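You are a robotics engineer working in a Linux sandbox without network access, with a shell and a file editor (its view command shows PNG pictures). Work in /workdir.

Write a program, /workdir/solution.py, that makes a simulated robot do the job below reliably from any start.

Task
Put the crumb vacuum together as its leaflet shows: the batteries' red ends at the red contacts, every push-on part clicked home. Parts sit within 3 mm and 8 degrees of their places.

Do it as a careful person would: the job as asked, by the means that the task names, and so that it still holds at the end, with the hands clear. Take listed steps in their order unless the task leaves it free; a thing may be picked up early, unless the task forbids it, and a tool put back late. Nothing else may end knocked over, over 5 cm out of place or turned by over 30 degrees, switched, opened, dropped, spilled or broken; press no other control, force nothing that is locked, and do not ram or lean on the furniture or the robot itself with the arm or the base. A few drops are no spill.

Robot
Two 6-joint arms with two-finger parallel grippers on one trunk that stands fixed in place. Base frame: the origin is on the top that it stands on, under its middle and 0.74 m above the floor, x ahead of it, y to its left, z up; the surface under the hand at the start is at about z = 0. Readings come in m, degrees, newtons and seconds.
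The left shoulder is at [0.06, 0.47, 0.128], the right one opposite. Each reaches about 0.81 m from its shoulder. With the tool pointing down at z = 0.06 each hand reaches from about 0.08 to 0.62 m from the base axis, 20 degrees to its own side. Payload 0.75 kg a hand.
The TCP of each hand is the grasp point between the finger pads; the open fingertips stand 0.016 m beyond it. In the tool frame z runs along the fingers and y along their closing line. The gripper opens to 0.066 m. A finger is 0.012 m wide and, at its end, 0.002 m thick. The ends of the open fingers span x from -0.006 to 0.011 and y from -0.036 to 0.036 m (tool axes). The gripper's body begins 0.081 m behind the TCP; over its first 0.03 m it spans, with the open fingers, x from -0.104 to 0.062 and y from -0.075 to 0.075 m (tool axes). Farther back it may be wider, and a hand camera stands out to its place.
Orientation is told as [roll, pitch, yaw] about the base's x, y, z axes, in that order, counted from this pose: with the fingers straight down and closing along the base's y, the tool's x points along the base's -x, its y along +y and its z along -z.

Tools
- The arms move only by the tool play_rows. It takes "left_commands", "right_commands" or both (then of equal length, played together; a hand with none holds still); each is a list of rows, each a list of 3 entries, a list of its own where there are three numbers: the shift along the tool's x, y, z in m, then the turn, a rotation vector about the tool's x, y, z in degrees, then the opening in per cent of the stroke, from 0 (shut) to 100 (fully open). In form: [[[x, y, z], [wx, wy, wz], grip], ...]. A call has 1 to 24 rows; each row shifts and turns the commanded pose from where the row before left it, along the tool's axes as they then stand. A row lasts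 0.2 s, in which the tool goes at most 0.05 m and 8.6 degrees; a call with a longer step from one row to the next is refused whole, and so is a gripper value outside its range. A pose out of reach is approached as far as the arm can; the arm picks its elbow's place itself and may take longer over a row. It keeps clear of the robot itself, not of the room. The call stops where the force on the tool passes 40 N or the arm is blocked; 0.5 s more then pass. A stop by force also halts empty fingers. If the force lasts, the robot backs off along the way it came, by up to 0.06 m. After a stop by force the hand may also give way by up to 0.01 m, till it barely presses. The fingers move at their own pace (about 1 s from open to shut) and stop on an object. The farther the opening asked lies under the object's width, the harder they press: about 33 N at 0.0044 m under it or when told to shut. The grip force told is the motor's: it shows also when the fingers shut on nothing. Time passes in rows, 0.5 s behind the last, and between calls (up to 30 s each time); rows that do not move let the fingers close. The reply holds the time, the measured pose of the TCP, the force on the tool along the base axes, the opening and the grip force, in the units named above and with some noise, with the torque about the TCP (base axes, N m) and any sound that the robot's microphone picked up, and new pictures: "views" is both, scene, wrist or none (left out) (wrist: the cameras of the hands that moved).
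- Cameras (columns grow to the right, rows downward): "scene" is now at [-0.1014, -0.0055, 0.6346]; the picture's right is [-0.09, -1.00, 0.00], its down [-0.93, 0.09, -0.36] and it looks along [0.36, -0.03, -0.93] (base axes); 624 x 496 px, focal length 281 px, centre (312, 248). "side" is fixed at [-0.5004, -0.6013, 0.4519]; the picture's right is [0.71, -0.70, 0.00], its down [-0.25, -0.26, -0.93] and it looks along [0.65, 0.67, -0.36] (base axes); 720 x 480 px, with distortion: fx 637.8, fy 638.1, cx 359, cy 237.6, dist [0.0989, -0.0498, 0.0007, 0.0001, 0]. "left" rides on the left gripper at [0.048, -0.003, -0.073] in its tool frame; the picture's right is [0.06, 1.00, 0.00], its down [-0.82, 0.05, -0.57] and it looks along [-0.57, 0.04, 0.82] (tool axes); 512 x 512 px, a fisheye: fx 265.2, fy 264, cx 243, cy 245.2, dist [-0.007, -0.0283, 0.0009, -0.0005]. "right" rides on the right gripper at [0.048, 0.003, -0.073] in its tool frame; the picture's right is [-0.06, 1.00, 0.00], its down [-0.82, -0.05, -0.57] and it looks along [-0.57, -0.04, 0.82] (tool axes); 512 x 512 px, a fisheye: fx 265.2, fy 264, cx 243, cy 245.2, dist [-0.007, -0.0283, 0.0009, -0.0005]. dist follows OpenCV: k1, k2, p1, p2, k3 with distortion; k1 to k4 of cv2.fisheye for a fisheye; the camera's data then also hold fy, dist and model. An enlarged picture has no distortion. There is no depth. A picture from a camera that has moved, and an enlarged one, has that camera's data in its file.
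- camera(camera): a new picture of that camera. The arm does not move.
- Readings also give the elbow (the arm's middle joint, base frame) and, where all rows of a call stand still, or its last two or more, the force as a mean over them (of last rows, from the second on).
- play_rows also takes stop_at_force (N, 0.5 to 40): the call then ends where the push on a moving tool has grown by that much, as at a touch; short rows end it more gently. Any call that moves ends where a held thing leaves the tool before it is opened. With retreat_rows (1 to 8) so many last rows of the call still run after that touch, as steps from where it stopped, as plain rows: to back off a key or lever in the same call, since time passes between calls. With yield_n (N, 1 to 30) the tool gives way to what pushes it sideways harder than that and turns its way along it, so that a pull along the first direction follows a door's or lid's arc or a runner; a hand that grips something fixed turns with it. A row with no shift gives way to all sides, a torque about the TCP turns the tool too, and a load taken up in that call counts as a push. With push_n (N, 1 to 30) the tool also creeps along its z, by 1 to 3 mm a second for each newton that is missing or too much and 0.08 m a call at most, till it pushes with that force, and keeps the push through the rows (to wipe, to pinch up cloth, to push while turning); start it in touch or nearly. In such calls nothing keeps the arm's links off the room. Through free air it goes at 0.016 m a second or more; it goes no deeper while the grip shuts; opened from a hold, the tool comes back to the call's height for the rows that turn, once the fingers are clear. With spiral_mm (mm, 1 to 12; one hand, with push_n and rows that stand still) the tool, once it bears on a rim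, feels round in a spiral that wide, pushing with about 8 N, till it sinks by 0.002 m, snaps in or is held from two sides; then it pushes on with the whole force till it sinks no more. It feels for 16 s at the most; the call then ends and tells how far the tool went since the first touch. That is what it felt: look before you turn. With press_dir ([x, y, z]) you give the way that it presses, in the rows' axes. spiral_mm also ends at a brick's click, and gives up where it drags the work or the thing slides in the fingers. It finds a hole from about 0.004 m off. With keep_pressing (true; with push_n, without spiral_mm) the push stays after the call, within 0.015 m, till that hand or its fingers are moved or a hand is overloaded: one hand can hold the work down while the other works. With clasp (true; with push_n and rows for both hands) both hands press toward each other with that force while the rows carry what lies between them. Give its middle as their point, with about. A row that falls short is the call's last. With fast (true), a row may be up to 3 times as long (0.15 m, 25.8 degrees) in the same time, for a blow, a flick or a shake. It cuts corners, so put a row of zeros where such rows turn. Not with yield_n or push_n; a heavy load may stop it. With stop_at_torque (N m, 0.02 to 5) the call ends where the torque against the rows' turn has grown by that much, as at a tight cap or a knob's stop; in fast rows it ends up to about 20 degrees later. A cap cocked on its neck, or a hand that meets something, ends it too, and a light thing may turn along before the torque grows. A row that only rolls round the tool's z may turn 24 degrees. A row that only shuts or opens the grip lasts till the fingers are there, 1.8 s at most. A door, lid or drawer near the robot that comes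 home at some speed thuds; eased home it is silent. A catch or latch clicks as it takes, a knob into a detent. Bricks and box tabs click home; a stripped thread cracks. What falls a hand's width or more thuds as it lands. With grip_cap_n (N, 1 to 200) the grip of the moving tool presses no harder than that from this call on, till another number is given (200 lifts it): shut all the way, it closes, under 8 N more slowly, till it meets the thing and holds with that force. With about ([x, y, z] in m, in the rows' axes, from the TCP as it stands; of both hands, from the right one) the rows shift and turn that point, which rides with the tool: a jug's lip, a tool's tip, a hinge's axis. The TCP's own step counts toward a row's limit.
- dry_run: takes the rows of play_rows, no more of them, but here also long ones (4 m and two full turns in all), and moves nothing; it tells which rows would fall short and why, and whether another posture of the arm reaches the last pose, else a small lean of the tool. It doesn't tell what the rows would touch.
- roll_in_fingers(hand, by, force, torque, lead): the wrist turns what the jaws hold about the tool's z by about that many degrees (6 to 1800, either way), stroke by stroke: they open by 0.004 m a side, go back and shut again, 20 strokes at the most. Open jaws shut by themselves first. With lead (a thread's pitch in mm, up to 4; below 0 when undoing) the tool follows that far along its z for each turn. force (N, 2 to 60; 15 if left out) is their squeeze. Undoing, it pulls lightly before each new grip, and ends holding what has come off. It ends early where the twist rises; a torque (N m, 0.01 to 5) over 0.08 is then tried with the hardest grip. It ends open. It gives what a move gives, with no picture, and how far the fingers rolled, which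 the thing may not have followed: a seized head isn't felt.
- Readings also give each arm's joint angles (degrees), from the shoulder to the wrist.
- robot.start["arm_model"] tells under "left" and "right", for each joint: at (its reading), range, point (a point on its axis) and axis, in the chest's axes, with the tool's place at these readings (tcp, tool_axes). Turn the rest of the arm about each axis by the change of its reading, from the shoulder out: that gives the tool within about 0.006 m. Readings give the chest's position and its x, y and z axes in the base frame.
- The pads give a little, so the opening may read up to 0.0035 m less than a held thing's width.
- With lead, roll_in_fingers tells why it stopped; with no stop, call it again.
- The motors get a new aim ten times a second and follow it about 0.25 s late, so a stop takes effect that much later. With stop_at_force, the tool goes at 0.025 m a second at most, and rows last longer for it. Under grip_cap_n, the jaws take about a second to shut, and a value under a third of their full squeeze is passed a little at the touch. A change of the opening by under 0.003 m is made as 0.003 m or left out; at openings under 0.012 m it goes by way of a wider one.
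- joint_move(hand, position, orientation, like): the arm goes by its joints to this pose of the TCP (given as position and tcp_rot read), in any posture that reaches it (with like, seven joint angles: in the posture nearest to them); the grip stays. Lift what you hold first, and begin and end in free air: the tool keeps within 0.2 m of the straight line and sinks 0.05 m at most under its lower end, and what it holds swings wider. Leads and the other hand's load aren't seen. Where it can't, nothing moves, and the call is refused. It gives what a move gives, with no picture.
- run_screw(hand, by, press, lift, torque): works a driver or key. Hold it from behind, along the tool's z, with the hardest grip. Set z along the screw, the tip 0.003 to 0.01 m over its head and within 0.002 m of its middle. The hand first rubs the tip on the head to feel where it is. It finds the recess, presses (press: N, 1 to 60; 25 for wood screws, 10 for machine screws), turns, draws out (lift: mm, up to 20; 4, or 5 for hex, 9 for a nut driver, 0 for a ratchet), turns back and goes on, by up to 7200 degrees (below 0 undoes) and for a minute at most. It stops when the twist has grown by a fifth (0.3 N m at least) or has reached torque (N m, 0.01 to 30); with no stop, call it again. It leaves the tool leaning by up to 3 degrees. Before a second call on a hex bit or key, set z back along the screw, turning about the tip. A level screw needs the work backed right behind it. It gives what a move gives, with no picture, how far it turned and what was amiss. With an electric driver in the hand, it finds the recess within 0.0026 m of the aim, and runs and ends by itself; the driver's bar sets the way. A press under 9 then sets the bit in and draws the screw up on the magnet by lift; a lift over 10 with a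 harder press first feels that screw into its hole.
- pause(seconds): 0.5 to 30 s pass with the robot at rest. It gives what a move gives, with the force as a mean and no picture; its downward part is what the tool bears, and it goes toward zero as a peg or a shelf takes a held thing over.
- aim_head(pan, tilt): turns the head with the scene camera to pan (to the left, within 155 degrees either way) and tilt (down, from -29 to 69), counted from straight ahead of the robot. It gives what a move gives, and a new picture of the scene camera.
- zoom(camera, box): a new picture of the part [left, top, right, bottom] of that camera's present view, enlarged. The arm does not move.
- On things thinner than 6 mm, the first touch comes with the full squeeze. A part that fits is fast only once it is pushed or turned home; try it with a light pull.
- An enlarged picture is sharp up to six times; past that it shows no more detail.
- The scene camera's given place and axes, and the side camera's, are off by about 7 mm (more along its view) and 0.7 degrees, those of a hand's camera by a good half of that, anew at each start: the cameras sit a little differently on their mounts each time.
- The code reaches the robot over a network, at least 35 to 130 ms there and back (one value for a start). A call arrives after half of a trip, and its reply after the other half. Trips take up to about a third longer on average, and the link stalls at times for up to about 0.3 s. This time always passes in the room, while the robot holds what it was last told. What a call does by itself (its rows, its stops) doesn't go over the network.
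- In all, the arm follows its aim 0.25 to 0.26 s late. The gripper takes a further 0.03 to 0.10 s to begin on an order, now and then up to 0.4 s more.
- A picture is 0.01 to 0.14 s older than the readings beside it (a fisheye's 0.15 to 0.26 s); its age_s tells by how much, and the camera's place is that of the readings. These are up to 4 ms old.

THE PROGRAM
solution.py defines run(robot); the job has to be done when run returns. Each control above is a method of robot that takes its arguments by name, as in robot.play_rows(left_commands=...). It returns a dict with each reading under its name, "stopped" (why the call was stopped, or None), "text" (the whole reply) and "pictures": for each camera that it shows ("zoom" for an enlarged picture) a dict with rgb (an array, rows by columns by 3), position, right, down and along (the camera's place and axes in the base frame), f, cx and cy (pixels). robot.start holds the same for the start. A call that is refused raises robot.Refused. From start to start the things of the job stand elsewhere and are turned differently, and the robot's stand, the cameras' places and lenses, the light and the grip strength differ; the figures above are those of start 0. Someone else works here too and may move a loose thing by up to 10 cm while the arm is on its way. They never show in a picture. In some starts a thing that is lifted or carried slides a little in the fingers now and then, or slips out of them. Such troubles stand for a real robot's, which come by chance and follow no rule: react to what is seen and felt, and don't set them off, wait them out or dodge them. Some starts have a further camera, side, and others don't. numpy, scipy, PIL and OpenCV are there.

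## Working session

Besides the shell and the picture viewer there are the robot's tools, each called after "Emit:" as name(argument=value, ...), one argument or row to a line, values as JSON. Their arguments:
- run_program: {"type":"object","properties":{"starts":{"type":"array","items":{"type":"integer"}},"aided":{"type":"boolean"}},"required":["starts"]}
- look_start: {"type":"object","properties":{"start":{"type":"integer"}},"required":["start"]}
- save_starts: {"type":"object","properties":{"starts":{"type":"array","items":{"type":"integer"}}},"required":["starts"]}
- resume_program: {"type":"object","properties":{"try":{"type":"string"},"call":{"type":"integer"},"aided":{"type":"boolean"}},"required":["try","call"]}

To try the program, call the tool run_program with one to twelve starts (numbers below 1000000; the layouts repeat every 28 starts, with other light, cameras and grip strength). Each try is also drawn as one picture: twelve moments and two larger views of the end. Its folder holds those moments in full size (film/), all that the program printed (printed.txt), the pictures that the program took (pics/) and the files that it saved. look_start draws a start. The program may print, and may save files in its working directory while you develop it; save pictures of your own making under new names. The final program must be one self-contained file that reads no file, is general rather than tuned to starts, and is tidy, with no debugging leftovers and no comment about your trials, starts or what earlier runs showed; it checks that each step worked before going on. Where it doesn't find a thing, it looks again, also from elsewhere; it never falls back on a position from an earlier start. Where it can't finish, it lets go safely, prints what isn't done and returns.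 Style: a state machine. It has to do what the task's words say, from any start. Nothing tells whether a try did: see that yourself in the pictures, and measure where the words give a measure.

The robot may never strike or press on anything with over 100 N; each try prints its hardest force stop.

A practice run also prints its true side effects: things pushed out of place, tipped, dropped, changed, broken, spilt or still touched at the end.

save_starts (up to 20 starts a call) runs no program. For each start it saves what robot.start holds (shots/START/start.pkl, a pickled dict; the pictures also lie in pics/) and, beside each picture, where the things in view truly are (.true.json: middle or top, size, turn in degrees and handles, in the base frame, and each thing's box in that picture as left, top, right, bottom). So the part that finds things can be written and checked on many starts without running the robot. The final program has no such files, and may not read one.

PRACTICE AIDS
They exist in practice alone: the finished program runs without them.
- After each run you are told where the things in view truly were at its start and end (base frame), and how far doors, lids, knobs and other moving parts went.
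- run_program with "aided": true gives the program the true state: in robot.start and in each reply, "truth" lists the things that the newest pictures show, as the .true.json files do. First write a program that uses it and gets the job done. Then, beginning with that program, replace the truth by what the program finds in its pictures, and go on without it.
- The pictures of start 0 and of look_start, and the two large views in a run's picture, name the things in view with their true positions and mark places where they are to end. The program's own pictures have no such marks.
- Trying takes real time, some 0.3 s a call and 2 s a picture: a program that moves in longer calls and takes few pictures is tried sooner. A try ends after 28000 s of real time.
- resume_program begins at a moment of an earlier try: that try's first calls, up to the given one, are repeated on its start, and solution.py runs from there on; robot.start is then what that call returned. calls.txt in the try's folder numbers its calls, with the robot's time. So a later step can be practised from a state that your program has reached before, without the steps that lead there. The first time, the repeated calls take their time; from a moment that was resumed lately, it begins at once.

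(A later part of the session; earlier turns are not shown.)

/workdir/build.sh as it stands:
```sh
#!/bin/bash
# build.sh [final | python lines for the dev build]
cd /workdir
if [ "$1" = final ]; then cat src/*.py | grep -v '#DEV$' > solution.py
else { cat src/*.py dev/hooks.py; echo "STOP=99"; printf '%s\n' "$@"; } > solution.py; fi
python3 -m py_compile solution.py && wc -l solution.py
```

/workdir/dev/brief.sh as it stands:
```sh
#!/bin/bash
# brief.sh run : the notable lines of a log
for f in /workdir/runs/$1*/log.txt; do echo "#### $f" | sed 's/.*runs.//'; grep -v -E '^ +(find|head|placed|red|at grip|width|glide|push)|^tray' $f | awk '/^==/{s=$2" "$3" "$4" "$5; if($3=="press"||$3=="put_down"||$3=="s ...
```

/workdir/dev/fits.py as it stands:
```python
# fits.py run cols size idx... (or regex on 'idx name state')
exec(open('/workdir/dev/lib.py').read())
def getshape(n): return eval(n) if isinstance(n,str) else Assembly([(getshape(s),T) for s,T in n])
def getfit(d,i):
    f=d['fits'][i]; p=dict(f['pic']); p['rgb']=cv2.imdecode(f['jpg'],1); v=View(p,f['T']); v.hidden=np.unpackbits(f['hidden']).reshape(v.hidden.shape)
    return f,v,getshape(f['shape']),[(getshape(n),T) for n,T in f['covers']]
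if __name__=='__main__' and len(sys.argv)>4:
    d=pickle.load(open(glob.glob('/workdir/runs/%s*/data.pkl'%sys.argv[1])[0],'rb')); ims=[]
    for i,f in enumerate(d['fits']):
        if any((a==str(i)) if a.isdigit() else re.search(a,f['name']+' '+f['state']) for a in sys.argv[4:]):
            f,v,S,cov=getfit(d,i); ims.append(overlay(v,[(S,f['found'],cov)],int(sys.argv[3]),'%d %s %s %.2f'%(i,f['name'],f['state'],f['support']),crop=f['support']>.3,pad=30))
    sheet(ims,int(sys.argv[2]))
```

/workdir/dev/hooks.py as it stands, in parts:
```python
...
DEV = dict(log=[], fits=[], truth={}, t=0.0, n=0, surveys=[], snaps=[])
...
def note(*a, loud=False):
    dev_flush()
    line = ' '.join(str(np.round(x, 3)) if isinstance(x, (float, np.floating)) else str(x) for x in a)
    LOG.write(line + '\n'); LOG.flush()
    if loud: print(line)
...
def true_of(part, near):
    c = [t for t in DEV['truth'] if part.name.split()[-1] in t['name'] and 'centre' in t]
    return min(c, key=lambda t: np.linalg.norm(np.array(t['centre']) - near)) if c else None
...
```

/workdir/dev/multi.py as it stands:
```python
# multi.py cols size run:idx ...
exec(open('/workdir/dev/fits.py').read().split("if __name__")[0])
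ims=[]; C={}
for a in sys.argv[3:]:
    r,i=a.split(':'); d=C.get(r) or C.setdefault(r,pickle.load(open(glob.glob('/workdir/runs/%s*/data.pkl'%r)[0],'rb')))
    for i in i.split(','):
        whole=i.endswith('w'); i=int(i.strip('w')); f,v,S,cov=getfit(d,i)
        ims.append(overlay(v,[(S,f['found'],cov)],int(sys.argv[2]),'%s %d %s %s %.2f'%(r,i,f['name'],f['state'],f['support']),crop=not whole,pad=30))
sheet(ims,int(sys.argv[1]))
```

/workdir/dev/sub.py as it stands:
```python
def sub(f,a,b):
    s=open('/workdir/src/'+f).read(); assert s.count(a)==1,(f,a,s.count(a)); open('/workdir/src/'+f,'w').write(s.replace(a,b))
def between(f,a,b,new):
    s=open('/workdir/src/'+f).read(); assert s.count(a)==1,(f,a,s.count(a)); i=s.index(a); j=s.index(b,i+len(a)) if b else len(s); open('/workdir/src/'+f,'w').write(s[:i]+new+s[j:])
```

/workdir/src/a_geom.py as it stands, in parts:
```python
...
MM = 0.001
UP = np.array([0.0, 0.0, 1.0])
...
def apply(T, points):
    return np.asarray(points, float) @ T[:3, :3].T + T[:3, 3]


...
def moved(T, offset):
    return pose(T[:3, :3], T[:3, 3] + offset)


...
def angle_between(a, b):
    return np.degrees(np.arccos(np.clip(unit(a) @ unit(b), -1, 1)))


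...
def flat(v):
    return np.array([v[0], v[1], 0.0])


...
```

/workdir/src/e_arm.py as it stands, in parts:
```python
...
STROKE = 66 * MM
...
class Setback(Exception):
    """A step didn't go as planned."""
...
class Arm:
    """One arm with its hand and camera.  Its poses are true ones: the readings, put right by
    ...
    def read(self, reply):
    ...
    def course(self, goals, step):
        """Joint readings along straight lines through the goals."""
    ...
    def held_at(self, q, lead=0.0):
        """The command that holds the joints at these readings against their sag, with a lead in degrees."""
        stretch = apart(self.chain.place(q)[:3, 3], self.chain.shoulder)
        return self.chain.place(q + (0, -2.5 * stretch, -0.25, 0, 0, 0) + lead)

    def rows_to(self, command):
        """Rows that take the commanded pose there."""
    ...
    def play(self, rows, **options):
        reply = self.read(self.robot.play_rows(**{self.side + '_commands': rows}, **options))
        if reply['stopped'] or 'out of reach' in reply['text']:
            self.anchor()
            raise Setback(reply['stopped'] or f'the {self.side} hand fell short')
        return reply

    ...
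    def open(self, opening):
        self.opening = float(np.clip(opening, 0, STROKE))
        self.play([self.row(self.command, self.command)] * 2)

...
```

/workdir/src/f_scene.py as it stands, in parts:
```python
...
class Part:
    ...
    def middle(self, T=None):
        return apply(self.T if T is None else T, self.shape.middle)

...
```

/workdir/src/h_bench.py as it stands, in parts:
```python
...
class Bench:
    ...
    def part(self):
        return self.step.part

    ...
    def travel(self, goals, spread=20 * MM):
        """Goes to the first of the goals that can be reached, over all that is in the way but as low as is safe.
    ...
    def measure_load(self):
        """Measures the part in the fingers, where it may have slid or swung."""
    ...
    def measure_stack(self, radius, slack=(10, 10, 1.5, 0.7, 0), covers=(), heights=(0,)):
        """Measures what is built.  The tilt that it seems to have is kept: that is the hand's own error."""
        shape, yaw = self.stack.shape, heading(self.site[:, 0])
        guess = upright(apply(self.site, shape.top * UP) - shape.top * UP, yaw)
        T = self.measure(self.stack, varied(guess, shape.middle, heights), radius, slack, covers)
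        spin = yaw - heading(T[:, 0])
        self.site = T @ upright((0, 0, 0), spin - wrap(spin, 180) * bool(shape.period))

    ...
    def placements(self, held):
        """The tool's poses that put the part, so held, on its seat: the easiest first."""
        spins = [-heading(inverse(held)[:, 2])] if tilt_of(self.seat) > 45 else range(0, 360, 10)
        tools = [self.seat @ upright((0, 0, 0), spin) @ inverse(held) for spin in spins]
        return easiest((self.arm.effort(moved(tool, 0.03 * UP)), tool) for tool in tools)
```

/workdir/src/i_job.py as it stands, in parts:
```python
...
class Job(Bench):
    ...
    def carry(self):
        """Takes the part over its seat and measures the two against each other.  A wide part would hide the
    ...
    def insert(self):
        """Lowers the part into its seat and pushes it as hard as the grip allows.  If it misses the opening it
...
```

Emit:
run_program(
  starts=[36,47,52,59,62,79],
  aided=true,
)

```text
start 36: the program ran to its end; ended at 764 s after 691 calls; force stops 0; side effects: none; picture: runs/037_start36/film.png
truly, at the start (base frame, m): dust pot middle [0.162, 0.009, 0.021], turned 40.0 degrees; mesh filter middle [0.202, 0.176, 0.01], turned -94.0 degrees; fan wheel middle [0.062, 0.276, 0.013], turned 93.0 degrees; small motor middle [0.126, -0.215, 0.016], turned 16.0 degrees; red-tipped battery middle [0.094, -0.136, 0.011], turned -90.0 degrees; red-tipped battery middle [0.094, -0.186, 0.011], turned -90.0 degrees; inlet valve middle [0.04, 0.214, 0.009], turned 99.0 degrees; fan housing middle [0.211, 0.299, 0.02], turned -94.0 degrees; battery deck middle [0.228, -0.163, 0.019], turned -90.0 degrees; top shell middle [0.228, -0.287, 0.029], turned -90.0 degrees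; push button middle [0.0, -0.286, 0.01], turned 57.0 degrees; crumb vacuum leaflet middle [0.482, 0.004, 0.133], turned -100.0 degrees; green parts tray middle [0.168, -0.225, 0.011], turned -90.0 degrees; green parts tray middle [0.147, 0.242, 0.007], turned -94.0 degrees; yellow cloth middle [0.319, -0.551, 0.019], its own corners [[0.415, -0.625, 0.001], [0.371, -0.531, 0.001], [0.205, -0.461, 0.001], [0.344, -0.548, 0.047]], 27% lying open
truly, at the end (base frame, m): dust pot middle [0.16, 0.011, 0.021], turned 42.0 degrees; mesh filter middle [0.16, 0.01, 0.035], turned -76.0 degrees; fan wheel middle [0.16, 0.011, 0.055], turned 100.0 degrees; small motor middle [0.161, 0.011, 0.08], turned 104.0 degrees; red-tipped battery middle [0.163, 0.038, 0.082], turned 85.0 degrees; red-tipped battery middle [0.157, -0.018, 0.082], turned -96.0 degrees; inlet valve middle [0.16, 0.011, 0.017], turned 66.0 degrees; fan housing middle [0.16, 0.011, 0.05], turned -123.0 degrees; battery deck middle [0.16, 0.011, 0.076], turned -96.0 degrees; top shell middle [0.16, 0.011, 0.094], turned -56.0 degrees; push button middle [0.16, 0.011, 0.117], turned 31.0 degrees; green duster middle [0.298, 0.554, 0.013], its own corners [[0.252, 0.494, 0.006], [0.265, 0.502, 0.013], [0.239, 0.519, 0.007], [0.295, 0.487, 0.013]], 29% lying open; yellow cloth middle [0.319, -0.551, 0.019], its own corners [[0.415, -0.625, 0.001], [0.371, -0.531, 0.001], [0.205, -0.461, 0.001], [0.344, -0.548, 0.047]], 27% lying open; green parts tray middle [0.168, -0.227, 0.011], turned -90.0 degrees; green parts tray middle [0.147, 0.242, 0.007], turned -94.0 degrees
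The crumb vacuum is put together.

start 47: the program ran to its end; ended at 1075 s after 861 calls; force stops 0; side effects: none; picture: runs/037_start47/film.png
truly, at the start (base frame, m): dust pot middle [0.236, -0.017, 0.021], turned 99.0 degrees; mesh filter middle [0.206, 0.177, 0.01], turned -93.0 degrees; fan wheel middle [0.093, 0.332, 0.013], turned -175.0 degrees; small motor middle [0.083, -0.283, 0.016], turned 151.0 degrees; red-tipped battery middle [0.115, -0.147, 0.011], turned -92.0 degrees; red-tipped battery middle [0.113, -0.197, 0.011], turned -92.0 degrees; inlet valve middle [0.047, 0.229, 0.009], turned 47.0 degrees; fan housing middle [0.213, 0.301, 0.02], turned -93.0 degrees; battery deck middle [0.248, -0.179, 0.019], turned -92.0 degrees; top shell middle [0.244, -0.303, 0.029], turned -92.0 degrees; push button middle [0.005, -0.297, 0.01], turned 34.0 degrees; crumb vacuum leaflet middle [0.475, 0.013, 0.133], turned -89.0 degrees; green parts tray middle [0.186, -0.239, 0.011], turned -92.0 degrees; green parts tray middle [0.15, 0.242, 0.007], turned -93.0 degrees; yellow cloth middle [0.318, -0.552, 0.019], its own corners [[0.415, -0.626, 0.001], [0.371, -0.531, 0.001], [0.205, -0.461, 0.001], [0.344, -0.548, 0.047]], 27% lying open
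truly, at the end (base frame, m): dust pot middle [0.218, -0.011, 0.021], turned 99.0 degrees; mesh filter middle [0.217, -0.011, 0.035], turned -69.0 degrees; fan wheel middle [0.218, -0.011, 0.055], turned -164.0 degrees; small motor middle [0.218, -0.01, 0.08], turned -35.0 degrees; red-tipped battery middle [0.208, -0.037, 0.082], turned -110.0 degrees; red-tipped battery middle [0.227, 0.016, 0.082], turned 71.0 degrees; inlet valve middle [0.218, -0.011, 0.018], turned 69.0 degrees; fan housing middle [0.218, -0.011, 0.05], turned -120.0 degrees; battery deck middle [0.218, -0.011, 0.076], turned -109.0 degrees; top shell middle [0.218, -0.011, 0.094], turned -70.0 degrees; push button middle [0.218, -0.011, 0.117], turned 5.0 degrees; yellow cloth middle [0.318, -0.552, 0.019], its own corners [[0.415, -0.626, 0.001], [0.371, -0.531, 0.001], [0.205, -0.461, 0.001], [0.344, -0.548, 0.047]], 27% lying open; green duster middle [0.298, 0.554, 0.013], its own corners [[0.252, 0.494, 0.006], [0.265, 0.502, 0.013], [0.239, 0.519, 0.007], [0.295, 0.487, 0.013]], 29% lying open; green parts tray middle [0.187, -0.241, 0.011], turned -92.0 degrees; green parts tray middle [0.15, 0.242, 0.007], turned -93.0 degrees
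The first battery is not in its seat and is taken up again.
The crumb vacuum is put together.

start 52: the program ran to its end; ended at 905 s after 777 calls; force stops 0; side effects: none; picture: runs/037_start52/film.png
truly, at the start (base frame, m): dust pot middle [0.216, 0.008, 0.021], turned -90.0 degrees; mesh filter middle [0.218, 0.183, 0.01], turned -86.0 degrees; fan wheel middle [0.051, 0.305, 0.013], turned -95.0 degrees; small motor middle [0.089, -0.324, 0.016], turned -60.0 degrees; red-tipped battery middle [0.104, -0.15, 0.011], turned -84.0 degrees; red-tipped battery middle [0.109, -0.2, 0.011], turned -84.0 degrees; inlet valve middle [0.064, 0.195, 0.009], turned -1.0 degrees; fan housing middle [0.188, 0.316, 0.02], turned -57.0 degrees; battery deck middle [0.24, -0.164, 0.019], turned -84.0 degrees; top shell middle [0.253, -0.288, 0.029], turned -84.0 degrees; push button middle [-0.002, -0.219, 0.01], turned -62.0 degrees; crumb vacuum leaflet middle [0.465, 0.07, 0.133], turned -94.0 degrees; green parts tray middle [0.187, -0.232, 0.011], turned -84.0 degrees; green parts tray middle [0.153, 0.241, 0.007], turned -86.0 degrees; yellow cloth middle [0.318, -0.552, 0.019], its own corners [[0.415, -0.626, 0.001], [0.371, -0.531, 0.001], [0.205, -0.461, 0.001], [0.344, -0.548, 0.047]], 27% lying open
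truly, at the end (base frame, m): dust pot middle [0.215, 0.009, 0.021], turned -90.0 degrees; mesh filter middle [0.215, 0.008, 0.035], turned -73.0 degrees; fan wheel middle [0.215, 0.009, 0.055], turned -58.0 degrees; small motor middle [0.215, 0.009, 0.08], turned 71.0 degrees; red-tipped battery middle [0.221, 0.037, 0.082], turned 76.0 degrees; red-tipped battery middle [0.209, -0.019, 0.082], turned -104.0 degrees; inlet valve middle [0.215, 0.009, 0.018], turned 17.0 degrees; fan housing middle [0.215, 0.009, 0.05], turned -79.0 degrees; battery deck middle [0.215, 0.009, 0.076], turned -104.0 degrees; top shell middle [0.215, 0.009, 0.094], turned -65.0 degrees; push button middle [0.215, 0.009, 0.118], turned -98.0 degrees; yellow cloth middle [0.318, -0.552, 0.019], its own corners [[0.415, -0.626, 0.001], [0.371, -0.531, 0.001], [0.205, -0.461, 0.001], [0.344, -0.548, 0.047]], 27% lying open; green duster middle [0.298, 0.554, 0.013], its own corners [[0.252, 0.494, 0.006], [0.265, 0.502, 0.013], [0.239, 0.519, 0.007], [0.295, 0.487, 0.013]], 29% lying open; green parts tray middle [0.187, -0.233, 0.011], turned -84.0 degrees; green parts tray middle [0.153, 0.241, 0.007], turned -86.0 degrees; crumb vacuum leaflet middle [0.465, 0.07, 0.133], turned -94.0 degrees
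Setback in "carry": stopped in row 6 (right hand): the held thing left the tool; the commanded pose is now the measured one
The crumb vacuum is put together.

start 59: the program ran to its end; ended at 758 s after 676 calls; force stops 0; side effects: none; picture: runs/037_start59/film.png
truly, at the start (base frame, m): dust pot middle [0.22, 0.002, 0.021], turned 171.0 degrees; mesh filter middle [0.214, 0.184, 0.01], turned -92.0 degrees; fan wheel middle [0.099, 0.337, 0.013], turned 124.0 degrees; small motor middle [0.057, -0.23, 0.016], turned -43.0 degrees; red-tipped battery middle [0.103, -0.147, 0.011], turned -90.0 degrees; red-tipped battery middle [0.104, -0.197, 0.011], turned -90.0 degrees; inlet valve middle [0.105, 0.175, 0.009], turned -165.0 degrees; fan housing middle [0.218, 0.308, 0.02], turned -92.0 degrees; battery deck middle [0.237, -0.174, 0.019], turned -90.0 degrees; top shell middle [0.238, -0.298, 0.029], turned -90.0 degrees; push button middle [0.011, -0.269, 0.01], turned -154.0 degrees; crumb vacuum leaflet middle [0.481, 0.006, 0.133], turned -81.0 degrees; green parts tray middle [0.178, -0.236, 0.011], turned -90.0 degrees; green parts tray middle [0.156, 0.248, 0.007], turned -92.0 degrees; blue parts tray middle [0.338, -0.14, -0.22], turned -90.0 degrees; white parts tray middle [0.338, 0.12, -0.221], turned -90.0 degrees
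truly, at the end (base frame, m): dust pot middle [0.216, 0.002, 0.021], turned 173.0 degrees; mesh filter middle [0.216, 0.002, 0.035], turned -68.0 degrees; fan wheel middle [0.216, 0.002, 0.055], turned 124.0 degrees; small motor middle [0.216, 0.003, 0.08], turned -66.0 degrees; red-tipped battery middle [0.224, 0.029, 0.082], turned 75.0 degrees; red-tipped battery middle [0.209, -0.025, 0.082], turned -105.0 degrees; inlet valve middle [0.216, 0.003, 0.018], turned -159.0 degrees; fan housing middle [0.216, 0.002, 0.05], turned -121.0 degrees; battery deck middle [0.216, 0.002, 0.076], turned -105.0 degrees; top shell middle [0.216, 0.002, 0.094], turned -64.0 degrees; push button middle [0.216, 0.002, 0.118], turned 112.0 degrees; yellow cloth middle [0.319, -0.551, 0.019], its own corners [[0.415, -0.625, 0.001], [0.371, -0.531, 0.001], [0.205, -0.461, 0.001], [0.344, -0.548, 0.047]], 27% lying open; green duster middle [0.298, 0.554, 0.013], its own corners [[0.252, 0.494, 0.006], [0.265, 0.502, 0.013], [0.239, 0.519, 0.007], [0.295, 0.487, 0.013]], 29% lying open; green parts tray middle [0.178, -0.238, 0.011], turned -89.0 degrees; green parts tray middle [0.156, 0.248, 0.007], turned -92.0 degrees
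The crumb vacuum is put together.

start 62: the program ran to its end; ended at 955 s after 791 calls; force stops 0; side effects: none; picture: runs/037_start62/film.png
truly, at the start (base frame, m): dust pot middle [0.258, 0.008, 0.021], turned 87.0 degrees; mesh filter middle [0.204, 0.187, 0.01], turned -85.0 degrees; fan wheel middle [0.032, 0.333, 0.013], turned 70.0 degrees; small motor middle [0.207, -0.437, 0.012], turned -123.0 degrees; red-tipped battery middle [0.094, -0.136, 0.011], turned -90.0 degrees; red-tipped battery middle [0.094, -0.186, 0.011], turned -90.0 degrees; inlet valve middle [0.059, 0.213, 0.009], turned 62.0 degrees; fan housing middle [0.193, 0.31, 0.02], turned -85.0 degrees; battery deck middle [0.228, -0.163, 0.019], turned -90.0 degrees; top shell middle [0.228, -0.287, 0.029], turned -90.0 degrees; push button middle [0.002, -0.194, 0.01], turned 71.0 degrees; crumb vacuum leaflet middle [0.474, 0.093, 0.133], turned -102.0 degrees; green parts tray middle [0.139, 0.243, 0.007], turned -85.0 degrees; green parts tray middle [0.168, -0.225, 0.011], turned -90.0 degrees
truly, at the end (base frame, m): dust pot middle [0.22, 0.005, 0.021], turned 86.0 degrees; mesh filter middle [0.221, 0.005, 0.035], turned -71.0 degrees; fan wheel middle [0.22, 0.005, 0.055], turned 93.0 degrees; red-tipped battery middle [0.225, 0.032, 0.082], turned 78.0 degrees; red-tipped battery middle [0.215, -0.023, 0.082], turned -102.0 degrees; inlet valve middle [0.22, 0.005, 0.018], turned 81.0 degrees; fan housing middle [0.22, 0.005, 0.05], turned -112.0 degrees; battery deck middle [0.22, 0.005, 0.076], turned -102.0 degrees; top shell middle [0.22, 0.005, 0.094], turned -65.0 degrees; push button middle [0.22, 0.005, 0.117], turned 35.0 degrees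; yellow cloth middle [0.318, -0.552, 0.019], its own corners [[0.415, -0.626, 0.001], [0.371, -0.531, 0.001], [0.205, -0.461, 0.001], [0.342, -0.549, 0.046]], 27% lying open; green duster middle [0.298, 0.554, 0.013], its own corners [[0.252, 0.494, 0.006], [0.265, 0.502, 0.013], [0.239, 0.519, 0.007], [0.295, 0.487, 0.013]], 29% lying open; green parts tray middle [0.168, -0.227, 0.011], turned -90.0 degrees; green parts tray middle [0.139, 0.243, 0.007], turned -85.0 degrees; crumb vacuum leaflet middle [0.474, 0.093, 0.133], turned -102.0 degrees
The crumb vacuum is put together.

start 79: the program ran to its end; ended at 931 s after 743 calls; force stops 0; side effects: none; picture: runs/037_start79/film.png
truly, at the start (base frame, m): dust pot middle [0.149, 0.001, 0.021], turned 15.0 degrees; mesh filter middle [0.192, 0.205, 0.01], turned -80.0 degrees; fan wheel middle [0.055, 0.329, 0.013], turned -144.0 degrees; small motor middle [-0.02, -0.222, 0.012], turned 39.0 degrees; red-tipped battery middle [0.094, -0.136, 0.011], turned -90.0 degrees; red-tipped battery middle [0.094, -0.186, 0.011], turned -90.0 degrees; inlet valve middle [0.102, 0.211, 0.009], turned -31.0 degrees; fan housing middle [0.171, 0.327, 0.02], turned -80.0 degrees; battery deck middle [0.228, -0.163, 0.019], turned -90.0 degrees; top shell middle [0.228, -0.287, 0.029], turned -90.0 degrees; push button middle [-0.002, -0.294, 0.01], turned 80.0 degrees; crumb vacuum leaflet middle [0.483, 0.003, 0.133], turned -102.0 degrees; green parts tray middle [0.168, -0.225, 0.011], turned -90.0 degrees; green parts tray middle [0.122, 0.256, 0.007], turned -80.0 degrees; yellow cloth middle [0.318, -0.552, 0.019], its own corners [[0.415, -0.626, 0.001], [0.371, -0.531, 0.001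], [0.205, -0.461, 0.001], [0.344, -0.548, 0.047]], 27% lying open
truly, at the end (base frame, m): dust pot middle [0.15, -0.005, 0.021], turned 14.0 degrees; mesh filter middle [0.149, -0.006, 0.035], turned -77.0 degrees; fan wheel middle [0.15, -0.005, 0.055], turned -139.0 degrees; small motor middle [0.15, -0.005, 0.08], turned -24.0 degrees; red-tipped battery middle [0.154, 0.022, 0.082], turned 83.0 degrees; red-tipped battery middle [0.147, -0.033, 0.082], turned -98.0 degrees; inlet valve middle [0.15, -0.005, 0.017], turned -33.0 degrees; fan housing middle [0.15, -0.005, 0.05], turned -118.0 degrees; battery deck middle [0.15, -0.005, 0.076], turned -97.0 degrees; top shell middle [0.15, -0.005, 0.094], turned -57.0 degrees; push button middle [0.15, -0.005, 0.117], turned 53.0 degrees; green duster middle [0.298, 0.554, 0.013], its own corners [[0.252, 0.494, 0.006], [0.265, 0.502, 0.013], [0.239, 0.519, 0.007], [0.295, 0.487, 0.013]], 29% lying open; yellow cloth middle [0.318, -0.552, 0.019], its own corners [[0.415, -0.626, 0.001], [0.371, -0.531, 0.001], [0.205, -0.461, 0.001], [0.344, -0.548, 0.047]], 27% lying open; green parts tray middle [0.168, -0.226, 0.011], turned -90.0 degrees; green parts tray middle [0.122, 0.256, 0.007], turned -80.0 degrees
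Setback in "pick": the fan wheel is not where it was expected
The crumb vacuum is put together.
```

```bash
cd /workdir; dev/brief.sh 037; python3 dev/rel.py 037; grep -h "release" runs/037_start47/log.txt | cut -c1-170
```

```text
037_start36/log.txt
[56] insert first battery   left 8.861 False
[58] press first battery
[67] press second battery
037_start47/log.txt
[11] shift_stack inlet valve
[26] insert mesh filter   left 11.855 False
[58] pick motor t=612   fit#62 motor sup 0.49 n 366 at [  82.2 -281.5   16.2] d [-1.1 -1.2  0.2] tilt 89.2 true [  83. -283.   16.] 90
[59] put_down motor t=640
[62] pick motor t=676   fit#65 motor sup 0.48 n 311 at [ 249.8 -190.4   16. ] d [ 0.3 -1.2 -0. ] tilt 89.6 true [ 251. -193.   16.] 90
[71] insert first battery   left 7.656 False
[77] press first battery
[86] press second battery
037_start52/log.txt
[48] put_down motor t=464
[52] carry motor t=518   TEXT 522.8 stopped in row 6 (right hand): the held thing left the tool; the commanded pose is now the measured one
[52] carry motor t=518 !! SETBACK carry stopped in row 6 (right hand): the held thing left the tool; the commanded pose is now the measured one @ play:782 < follow:776 < go:796 < travel:1299 < carry:1623
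[77] press second battery
037_start59/log.txt
[65] press second battery
037_start62/log.txt
[6] shift_stack inlet valve
[30] press fan housing
[30] press fan housing   left 4.156 False
[32] press fan housing
[67] press first battery
[76] press second battery
037_start79/log.txt
[11] press inlet valve
[30] pick fan wheel   fit#35 fan wheel sup 0.07 n 743 at [ 66.8 328.1  14.9] d [ 3.9 -0.   1.8] tilt 0.7 true [ 73. 275.  13.] 0
[30] pick fan wheel   fit#36 fan wheel sup 0.07 n 798 at [ 53.7 341.   13.3] d [-9.1 12.8 -1.9] tilt 7.9 true [ 73. 275.  13.] 0
[30] pick fan wheel !! SETBACK pick the fan wheel is not where it was expected @ measure:1351 < measure_part:1359 < pick:1599
[67] press first battery
[76] press second battery
inlet valve 6 mean [-0.2 -0.  -0.7] sd [0.3 0.4 0.3] | (0.2,0.3) (-0.4,-0.0) (-0.4,0.7) (-0.2,-0.3) (0.2,-0.4) (-0.4,-0.4)
mesh filter far 7 mean [-0.3 -0.2  2. ] sd [0.5 0.5 0.3] | (0.6,-1.0+) (-0.0,-0.4+) (-0.3,-0.8+) (-0.8,0.3+) (0.2,0.1+) (-0.7,-0.1+) (-0.8,0.6+)
mesh filter 7 mean [-0.3 -0.2  2.3] sd [0.3 0.4 0.4] | (-0.2,-0.5) (-0.5,-0.8) (-0.3,-0.4) (0.1,0.5) (0.1,-0.3) (-0.2,0.3) (-0.9,-0.2)
fan housing far 6 mean [-0.1 -0.1 -0.1] sd [0.8 0.3 0.5] | (1.0,0.2+) (-0.3,-0.5+) (-0.9,-0.3+) (0.7,0.3+) (-0.9,-0.2+) (0.1,0.1+)
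fan housing 6 mean [-0.5 -0.2  0.2] sd [1.1 0.5 0.3] | (0.1,-0.5) (-0.2,-0.2) (-0.1,0.6) (0.6,0.0) (-2.9,-1.1) (-0.3,0.1)
fan wheel 6 mean [0.1 0.2 0.4] sd [0.6 0.3 0.4] | (0.2,0.6) (-0.0,0.1) (-0.7,-0.2) (0.9,0.3) (-0.6,0.4) (0.8,0.1)
battery deck far 6 mean [-0.2  0.3 -0. ] sd [0.7 0.1 0.2] | (-0.7,0.3+) (-0.1,0.2+) (0.6,0.0+) (-1.4,0.3+) (0.0,0.5+) (0.1,0.2+)
battery deck 6 mean [ 0.1 -0.1 -0. ] sd [0.3 0.4 0.4] | (-0.0,-0.1) (0.6,-0.4) (-0.1,-0.7) (0.1,0.1) (0.4,0.6) (-0.3,-0.2)
motor 6 mean [-1.4 -0.2 -0. ] sd [0.3 0.4 0.5] | (-1.0,-0.7) (-1.7,0.3) (-1.7,-0.1) (-1.3,0.1) (-1.0,-0.7) (-1.5,-0.2)
battery 13 mean [ 0.2  0.2 -0.1] sd [0.8 0.6 1. ] | (-0.2,-0.2-) (0.7,-0.1-) (0.8,-0.7-) (-2.2,0.1+) (0.4,0.3-) (0.0,1.2-) (0.1,0.2-) (0.9,0.9-) (0.6,-0.7-) (-0.3,-0.0-) (0.8,0.6-) (0.4,1.1-) (0.1,-0.1-)
top shell far 6 mean [-0.2  0.3 -0.4] sd [0.6 0.4 0.3] | (-1.0,0.8+) (-0.4,0.2+) (0.4,0.4+) (0.1,0.8+) (0.6,0.1+) (-0.6,-0.3+)
top shell 6 mean [ 0.   0.2 -0.4] sd [0.5 0.3 0.4] | (-0.5,0.5) (0.3,0.7) (0.2,0.1) (0.3,-0.2) (0.6,-0.0) (-0.8,0.2)
push button 6 mean [-0.1  0.2 -0.6] sd [0.4 0.4 0.2] | (0.4,0.9) (-0.3,0.2) (-0.3,0.1) (0.4,0.3) (-0.5,-0.4) (-0.1,0.1)
  release before tool [203.04  24.96  97.36] bat [227.  14.  87.] 70.0 deck [219. -10.  76.] -110.0
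  release open tool [203.04  24.66  97.36] bat [229.  16.  82.] 73.0 deck [219. -10.  76.] -110.0
  release lift tool [203.04  24.23 107.28] bat [228.  16.  82.] 76.0 deck [219. -10.  76.] -110.0
  release back tool [202.68  23.13 129.98] bat [228.  16.  82.] 76.0 deck [219. -10.  76.] -110.0
  release before tool [243.35  11.96  98.91] bat [228.  15.  82.] 71.0 deck [218. -11.  76.] -109.0
  release open tool [243.35  11.46  99.31] bat [228.  15.  82.] 71.0 deck [218. -11.  76.] -109.0
  release lift tool [242.75  11.54 105.73] bat [228.  15.  82.] 71.0 deck [218. -11.  76.] -109.0
  release back tool [240.99   9.85 127.44] bat [228.  15.  82.] 71.0 deck [218. -11.  76.] -109.0
  release before tool [226.98 -41.32  93.81] bat [209. -37.  83.] -110.0 deck [218. -11.  76.] -109.0
  release open tool [228.19 -41.01  93.91] bat [208. -37.  82.] -110.0 deck [218. -11.  76.] -109.0
  release lift tool [228.28 -40.94 100.83] bat [208. -37.  82.] -110.0 deck [218. -11.  76.] -109.0
  release back tool [228.7  -42.81 123.16] bat [208. -37.  82.] -110.0 deck [218. -11.  76.] -109.0
```

```bash
cd /workdir && grep -n -B12 -A42 "SETBACK" runs/037_start52/log.txt | grep -v -E "  (find|head|placed)" | cut -c1-200; grep -n "motor sup" runs/037_start62/log.txt | tail -3 | cut -c1-200
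```

```text
244-    push F0:0.6(-0.0,-0.6|3N) F0:0.4(0.3,-0.1|7N) F3:0.2(0.4,-0.1|10N)
245-== [49] plan motor t=489 call=417 cpu=131
246-== [50] locate motor t=489 call=417 cpu=131
247-  fit#58 motor sup 0.69 n 164 at [ 188.6 -185.    17.1] d [-2.4  5.3  0. ] tilt 89.0 true [ 191. -187.   16.] 90
248-== [51] pick motor t=501 call=422 cpu=132
249-  fit#59 motor sup 0.61 n 355 at [ 188.9 -185.4   17.2] d [ 0.3 -0.4  0.1] tilt 90.1 true [ 191. -187.   16.] 90
250-    glide 23.0(-0.1,-2.0|-4) 18.3(-0.6,-0.9|-4) 12.8(-0.4,0.3|-4) 10.0(-0.8,1.6|-3) 7.4(-1.0,2.5|-3) 4.9(0.2,0.8|-3) 4.0(0.1,0.6|-2) 3.0(-0.1,0.2|-2) 1.3(0.2,-0.2|-3) -0.3(0.3,-0.9|-3)
251-  at grip [-0.69 -0.57 -0.28] [-0.3 -1.8  2.2]
252-  width 22.8
253-  fit#60 motor sup 0.60 n 218 at [ 187.5 -188.    36.2] d [-0.2  0.1  0. ] tilt 91.0 true [ 189. -190.   35.] 90
254-== [52] carry motor t=518 call=439 cpu=135
255-  TEXT 522.8 stopped in row 6 (right hand): the held thing left the tool; the commanded pose is now the measured one
256:!! SETBACK carry stopped in row 6 (right hand): the held thing left the tool; the commanded pose is now the measured one @ play:782 < follow:776 < go:796 < travel:1299 < carry:1623
257-== [53] recover motor t=524 call=443 cpu=136
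258-== [54] survey motor t=528 call=447 cpu=136
259-tray left 0.563 [0.16 0.25 0.  ] 4.223
260-tray right 0.508 [ 0.19 -0.22  0.  ] 4.228
290-== [55] plan motor t=533 call=453 cpu=159
291-== [56] inspect motor t=533 call=453 cpu=159
292-  fit#61 dust pot sup 0.68 n 536 at [215.6  12.7  44.5] d [-2.7 -6.5 -1. ] tilt 0.3 true [216.   9.  21.] 0
293-== [57] plan motor t=565 call=458 cpu=162
294-== [58] locate motor t=565 call=458 cpu=162
295-  fit#62 motor sup 0.67 n 190 at [ 278.2 -127.5   16.1] d [ 0.9 -0.9  0.1] tilt 89.3 true [ 279. -130.   16.] 90
296-== [59] pick motor t=574 call=462 cpu=164
297-  fit#63 motor sup 0.56 n 357 at [ 276.5 -127.5   16.3] d [-1.7  0.   0.2] tilt 88.6 true [ 279. -130.   16.] 90
298-    glide 25.5(-0.7,0.1|-1) 20.8(-1.0,0.3|-1) 16.1(-0.8,-0.4|-1) 11.5(0.0,0.2|-1) 8.8(0.2,1.0|0) 6.2(0.2,0.5|0) 4.5(-0.0,0.3|0) 3.1(-0.4,0.3|0) 1.5(-0.5,-0.3|-0) 0.3(-0.9,-0.5|-0)
315:  fit#60 motor sup 0.71 n 229 at [ 216.6 -438.7   33.2] d [ 0.1 -0.1 -0.3] tilt 87.7 true [ 207. -439.   32.] 90
317:  fit#61 motor sup 0.70 n 227 at [219.3   6.2 114.7] d [ 0.3  2.2 -0.9] tilt 0.6 true [219.   3. 116.] 1
325:  fit#64 motor sup 0.79 n 277 at [218.8   7.8  80.4] d [-1.1  2.   0.9] tilt 0.9 true [219.   5.  80.] 0
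```

```bash
cd /workdir && sed -n '/carry fan housing/,/accept fan housing/p' runs/037_start62/log.txt | cut -c1-230; grep -h -A12 "insert second battery" runs/037*/log.txt | grep -E "sits|left|battery sup" | cut -c1-150
```

```text
== [27] carry fan housing t=305 call=205 cpu=113
  fit#27 fan housing sup 0.75 n 571 at [271.4  -3.8  75.3] d [ 0.7 -0.1 -2.9] tilt 0.4 true [271.  -2.  76.] 0
  fit#28 dust pot sup 0.69 n 410 at [219.9   2.4  20.9] d [ 0.2 -0.2  0.2] tilt 0.2 true [219.   5.  21.] 0
  fit#29 fan housing sup 0.76 n 570 at [222.7 -14.7  74.2] d [0.7 0.4 0.8] tilt 0.9 true [223. -13.  74.] 1
  fit#30 dust pot sup 0.68 n 16 at [220.4   0.7  20.9] d [ 0.6 -1.6 -0.1] tilt 0.1 true [219.   5.  21.] 0
== [28] insert fan housing t=317 call=215 cpu=118
    glide 13.6(0.3,0.6|-1) 9.3(0.2,0.8|-2) 6.8(0.2,0.5|-1) 2.9(-0.1,-0.8|-3) 2.4(0.2,-0.5|-2) 1.7(-0.1,-0.4|-2) 0.6(0.1,-0.2|-2) -0.8(0.1,0.1|-2)
    push F0:7.7(0.6,-1.4|4N) F0:7.6(0.6,-1.4|4N) F3:7.3(0.8,-1.6|5N) F6:3.7(-0.7,-1.1|5N) F3:3.7(-0.7,-1.1|10N) F6:3.7(-0.8,-1.2|12N) F9:3.7(-0.9,-1.3|13N) F14:3.6(-1.0,-1.3|14N) F19:3.6(-1.0,-1.3|17N) F24:3.5(-1.0,-1.4|23N) F29:3
  left 0.388 False
== [29] check fan housing t=345 call=243 cpu=119
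  fit#31 fan housing sup 0.52 n 636 at [220.3  -0.2  53.6] d [5.3 2.3 3.7] tilt 4.9 true [220.   2.  54.] 5
  sits [-0.57  0.41  3.81] 0.073
== [30] press fan housing t=348 call=247 cpu=121
    glide 9.3(0.6,-1.8|-5) 6.9(0.3,-1.6|-5) 5.4(0.2,-0.7|-4) 4.0(0.5,-0.0|-4) 3.6(0.5,0.0|-3) 2.3(0.4,0.4|-3) 2.1(0.2,1.4|-2) 0.3(0.4,1.1|-3)
    push F0:6.3(0.7,-1.1|2N) F3:4.5(0.6,-1.3|8N) F3:4.5(0.6,-1.3|9N) F6:4.4(0.5,-1.3|11N) F9:4.4(0.5,-1.2|8N) F14:4.3(0.5,-1.2|13N) F19:4.3(0.4,-1.2|17N) F24:4.3(0.3,-1.3|21N) F29:4.2(0.4,-1.2|24N) F34:4.2(0.3,-1.3|28N) F39:4.2(0.
  left 4.156 False
== [31] check fan housing t=374 call=273 cpu=122
  fit#32 fan housing sup 0.55 n 624 at [219.8   0.6  50.9] d [-0.1 -0.5  1. ] tilt 0.3 true [219.   5.  51.] 0
  sits [-0.64 -0.17  0.99] 0.073
== [32] press fan housing t=377 call=277 cpu=123
    glide 10.3(0.2,-1.4|-4) 7.7(0.1,-1.2|-4) 5.3(0.0,-0.4|-4) 4.0(0.0,0.5|-3) 3.9(0.1,1.9|-2) 1.7(-0.1,1.0|-3) 1.5(-0.0,0.9|-2) -1.9(-0.0,-0.8|-5)
    push F0:1.4(-0.3,0.5|5N) F3:1.3(-0.0,-0.0|9N) F6:1.4(-0.0,-0.1|8N) F9:1.2(-0.1,-0.1|11N) F14:1.2(-0.1,-0.1|12N) F19:1.1(-0.1,-0.2|17N) F24:0.8(-0.1,-0.3|21N) F29:0.6(-0.3,0.5|25N)!
  left 0.573 True
== [33] check fan housing t=399 call=299 cpu=124
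  fit#33 fan housing sup 0.55 n 632 at [218.9   2.5  50. ] d [-1.   2.   0.1] tilt 0.2 true [219.   5.  50.] 0
  sits [-1.57  1.85  0.13] 0.073
== [34] accept fan housing t=402 call=303 cpu=126
  left -0.669 False
  fit#77 second battery sup 0.74 n 204 at [153.8 -18.2  85.6] d [-1.5 -1.7  3.4] tilt 89.8 true [158. -18.  82.] 90
  sits [ 0.34 -1.49  3.38] 0.152
  left 0.715 False
  fit#92 second battery sup 0.72 n 206 at [204.8 -35.3  84.8] d [-2.1 -0.9  3.2] tilt 89.6 true [208. -37.  82.] 90
  sits [-1.25 -0.93  3.17] 0.628
  left 0.455 False
  fit#82 second battery sup 0.73 n 204 at [207.6 -17.   85.5] d [-2.2 -1.   3.2] tilt 89.4 true [209. -19.  82.] 90
  sits [-0.34 -1.4   3.23] 0.033
  left -0.296 False
  fit#75 second battery sup 0.79 n 204 at [206.4 -24.4  84.9] d [-1.6 -2.   3.1] tilt 89.6 true [209. -25.  82.] 90
  sits [-0.74 -1.15  3.1 ] 0.087
  left -0.394 False
  fit#80 second battery sup 0.71 n 204 at [214.4 -20.5  84.8] d [ 0.8 -1.6  3.2] tilt 89.4 true [214. -23.  82.] 90
  sits [ 1.01 -1.57  3.24] 0.186
  left 0.266 False
  fit#83 second battery sup 0.68 n 208 at [150.4 -35.4  85.4] d [-0.8 -1.2  3. ] tilt 88.8 true [147. -33.  82.] 90
  sits [-0.31 -1.06  2.95] 0.7
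```

```bash
cd /workdir && python3 dev/multi.py 3 440 037_start62:30,28,80 037_start59:75 037_start52:82; for r in runs/037*; do grep -A4 -E "carry (mesh|fan housing|battery deck|top shell)" $r/log.txt | grep "dust pot" | awk '{printf "%s:%s/%s ", $1,$5,$7}'; echo; done
```

```text
fit#18:0.86/512 fit#20:0.81/553 fit#27:0.75/354 fit#29:0.70/96 fit#50:0.88/289 fit#52:0.87/289 fit#84:0.73/203 fit#86:0.70/200 
fit#26:0.69/579 fit#28:0.69/547 fit#30:0.68/584 fit#32:0.71/549 fit#39:0.56/392 fit#41:0.63/150 fit#56:0.77/279 fit#58:0.91/315 fit#99:0.73/173 fit#101:0.81/168 
fit#18:0.81/517 fit#20:0.84/664 fit#27:0.85/388 fit#29:0.69/288 fit#50:0.85/280 fit#52:0.88/292 fit#89:0.76/193 fit#91:0.83/132 
fit#18:0.81/523 fit#20:0.81/648 fit#27:0.75/388 fit#29:0.69/284 fit#50:0.90/287 fit#52:0.89/267 fit#82:0.82/190 fit#84:0.82/147 
fit#19:0.70/577 fit#21:0.73/505 fit#28:0.69/410 fit#30:0.68/16 fit#53:0.84/292 fit#55:0.89/309 fit#87:0.75/213 fit#89:0.80/175 
fit#20:0.84/569 fit#22:0.81/675 fit#29:0.68/417 fit#31:0.59/465 fit#56:0.78/279 fit#58:0.88/317 fit#90:0.70/183 fit#92:0.71/173 
```

View /workdir/v/a.png

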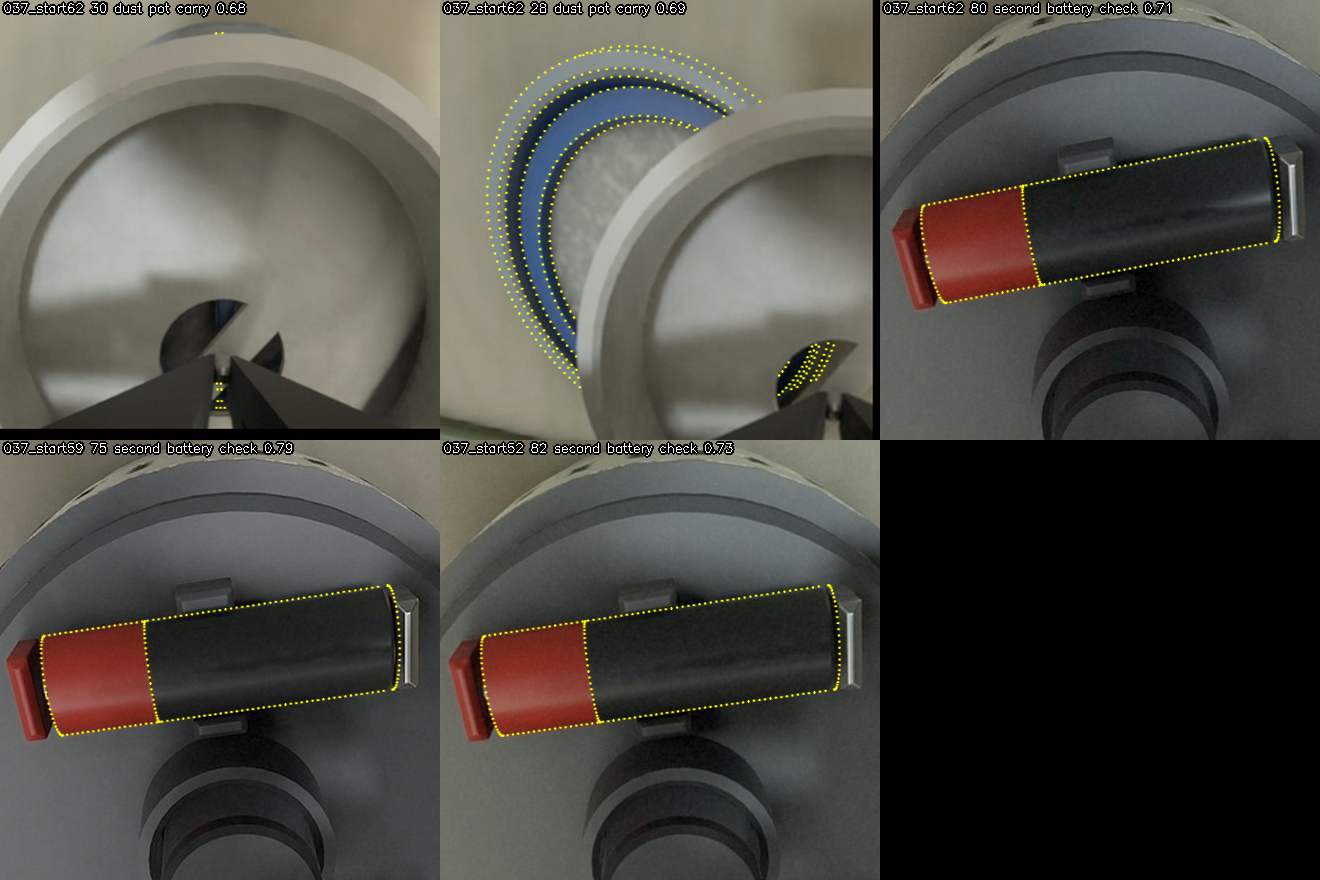

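```bash
cd /workdir && python3 - <<'EOF'
exec(open('/workdir/dev/sub.py').read())
between('i_job.py', "    def carry(self):", "    def insert(self):", '''    def carry(self):
        """Takes the part over its seat and measures the two against each other.  A wide part would hide the
        stack, so it is held to the one side and to the other."""
        arm, step, top, seen = self.arm, self.step, self.stack.shape.top * UP, []
        for aside in ((-19, 46, 0), (-19, -46, 0)) if self.part.shape.radius > 40 * MM else ((0, 0, 0),):
            self.travel((moved(tool, (step.entry + 20 * MM) * UP + flat(tool[:3, :3] @ aside) * MM)
                         for tool in self.placements(self.held)), 0)
            self.measure_load()
            level = angle_between(arm.tool[:3, 2], -UP) > 45
            self.measure_stack(5 * MM, (4, 4, 4, 3, 0) if level else (3, 3, 1.5, 0.7, 0),
                               [(self.part.shape, arm.tool @ self.held)])
            seen.append(apply(self.site, top))
        self.site = moved(self.site, np.mean(seen, 0) - seen[-1])
        return self.insert

''')
EOF
cat > dev/drop.py <<'EOF'
import os, random
RNG = random.Random(os.getpid() + int(time.time()))
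DROPPED = set()
_follow = Arm.follow
def follow(arm, course, stay=False):
    job = DEV['job']
    if DEV.get('state') == 'carry' and job.part.name in DROP and job.part.name not in DROPPED and stay and len(course) > 3:
        DROPPED.add(job.part.name)
        k = RNG.randrange(1, len(course) + 1)
        rows = []
        for n, q in enumerate(course[:k + 1]):
            if n >= k - 1: arm.opening = min(job.step.width + 12 * MM, STROKE)
            arm.aim = q; rows += arm.rows_to(arm.held_at(q))
        for n in range(0, len(rows), 24): arm.play(rows[n:n + 24])
        arm.robot.pause(seconds=2); arm.robot.camera(camera='scene')
        t = true_of(job.part, arm.tool[:3, 3])
        note('DROP', job.part.name, k, len(course), 'from', job.part.middle(arm.tool @ job.held) / MM, 'to', *((np.array(t['centre']) / MM, 'tilt', t['tilt']) if t else ()), 'stack', job.site[:2, 3] / MM)
        raise Setback('dropped for practice')
    return _follow(arm, course, stay)
Arm.follow = follow
EOF
./build.sh "$(cat dev/drop.py)" "DROP=['inlet valve','mesh filter','fan housing','fan wheel','battery deck','motor','first battery','second battery','top shell','push button']" "MOST_STATES=40"; python3 dev/multi.py 3 440 037_start62:91,93,95; grep "button sup" runs/037_start62/log.txt | cut -c1-80
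```

```text
1904 solution.py
  fit#92 push button sup 0.83 n 201 at [   4.  -191.4   11.9] d [-6.1  1.   1.9]
  fit#93 push button sup 0.83 n 393 at [   3.7 -191.5   11.7] d [-0.3 -0.1 -0.3]
  fit#94 push button sup 0.77 n 273 at [   3.7 -191.1   30.3] d [ 0.8  0.1 -0.1]
  fit#95 push button sup 0.82 n 270 at [219.5   4.5 148.1] d [ 0.7 -0.  -0.4] ti
  fit#98 push button sup 0.83 n 285 at [219.9   8.1 116.8] d [ 0.5 -0.1  0.4] ti
```

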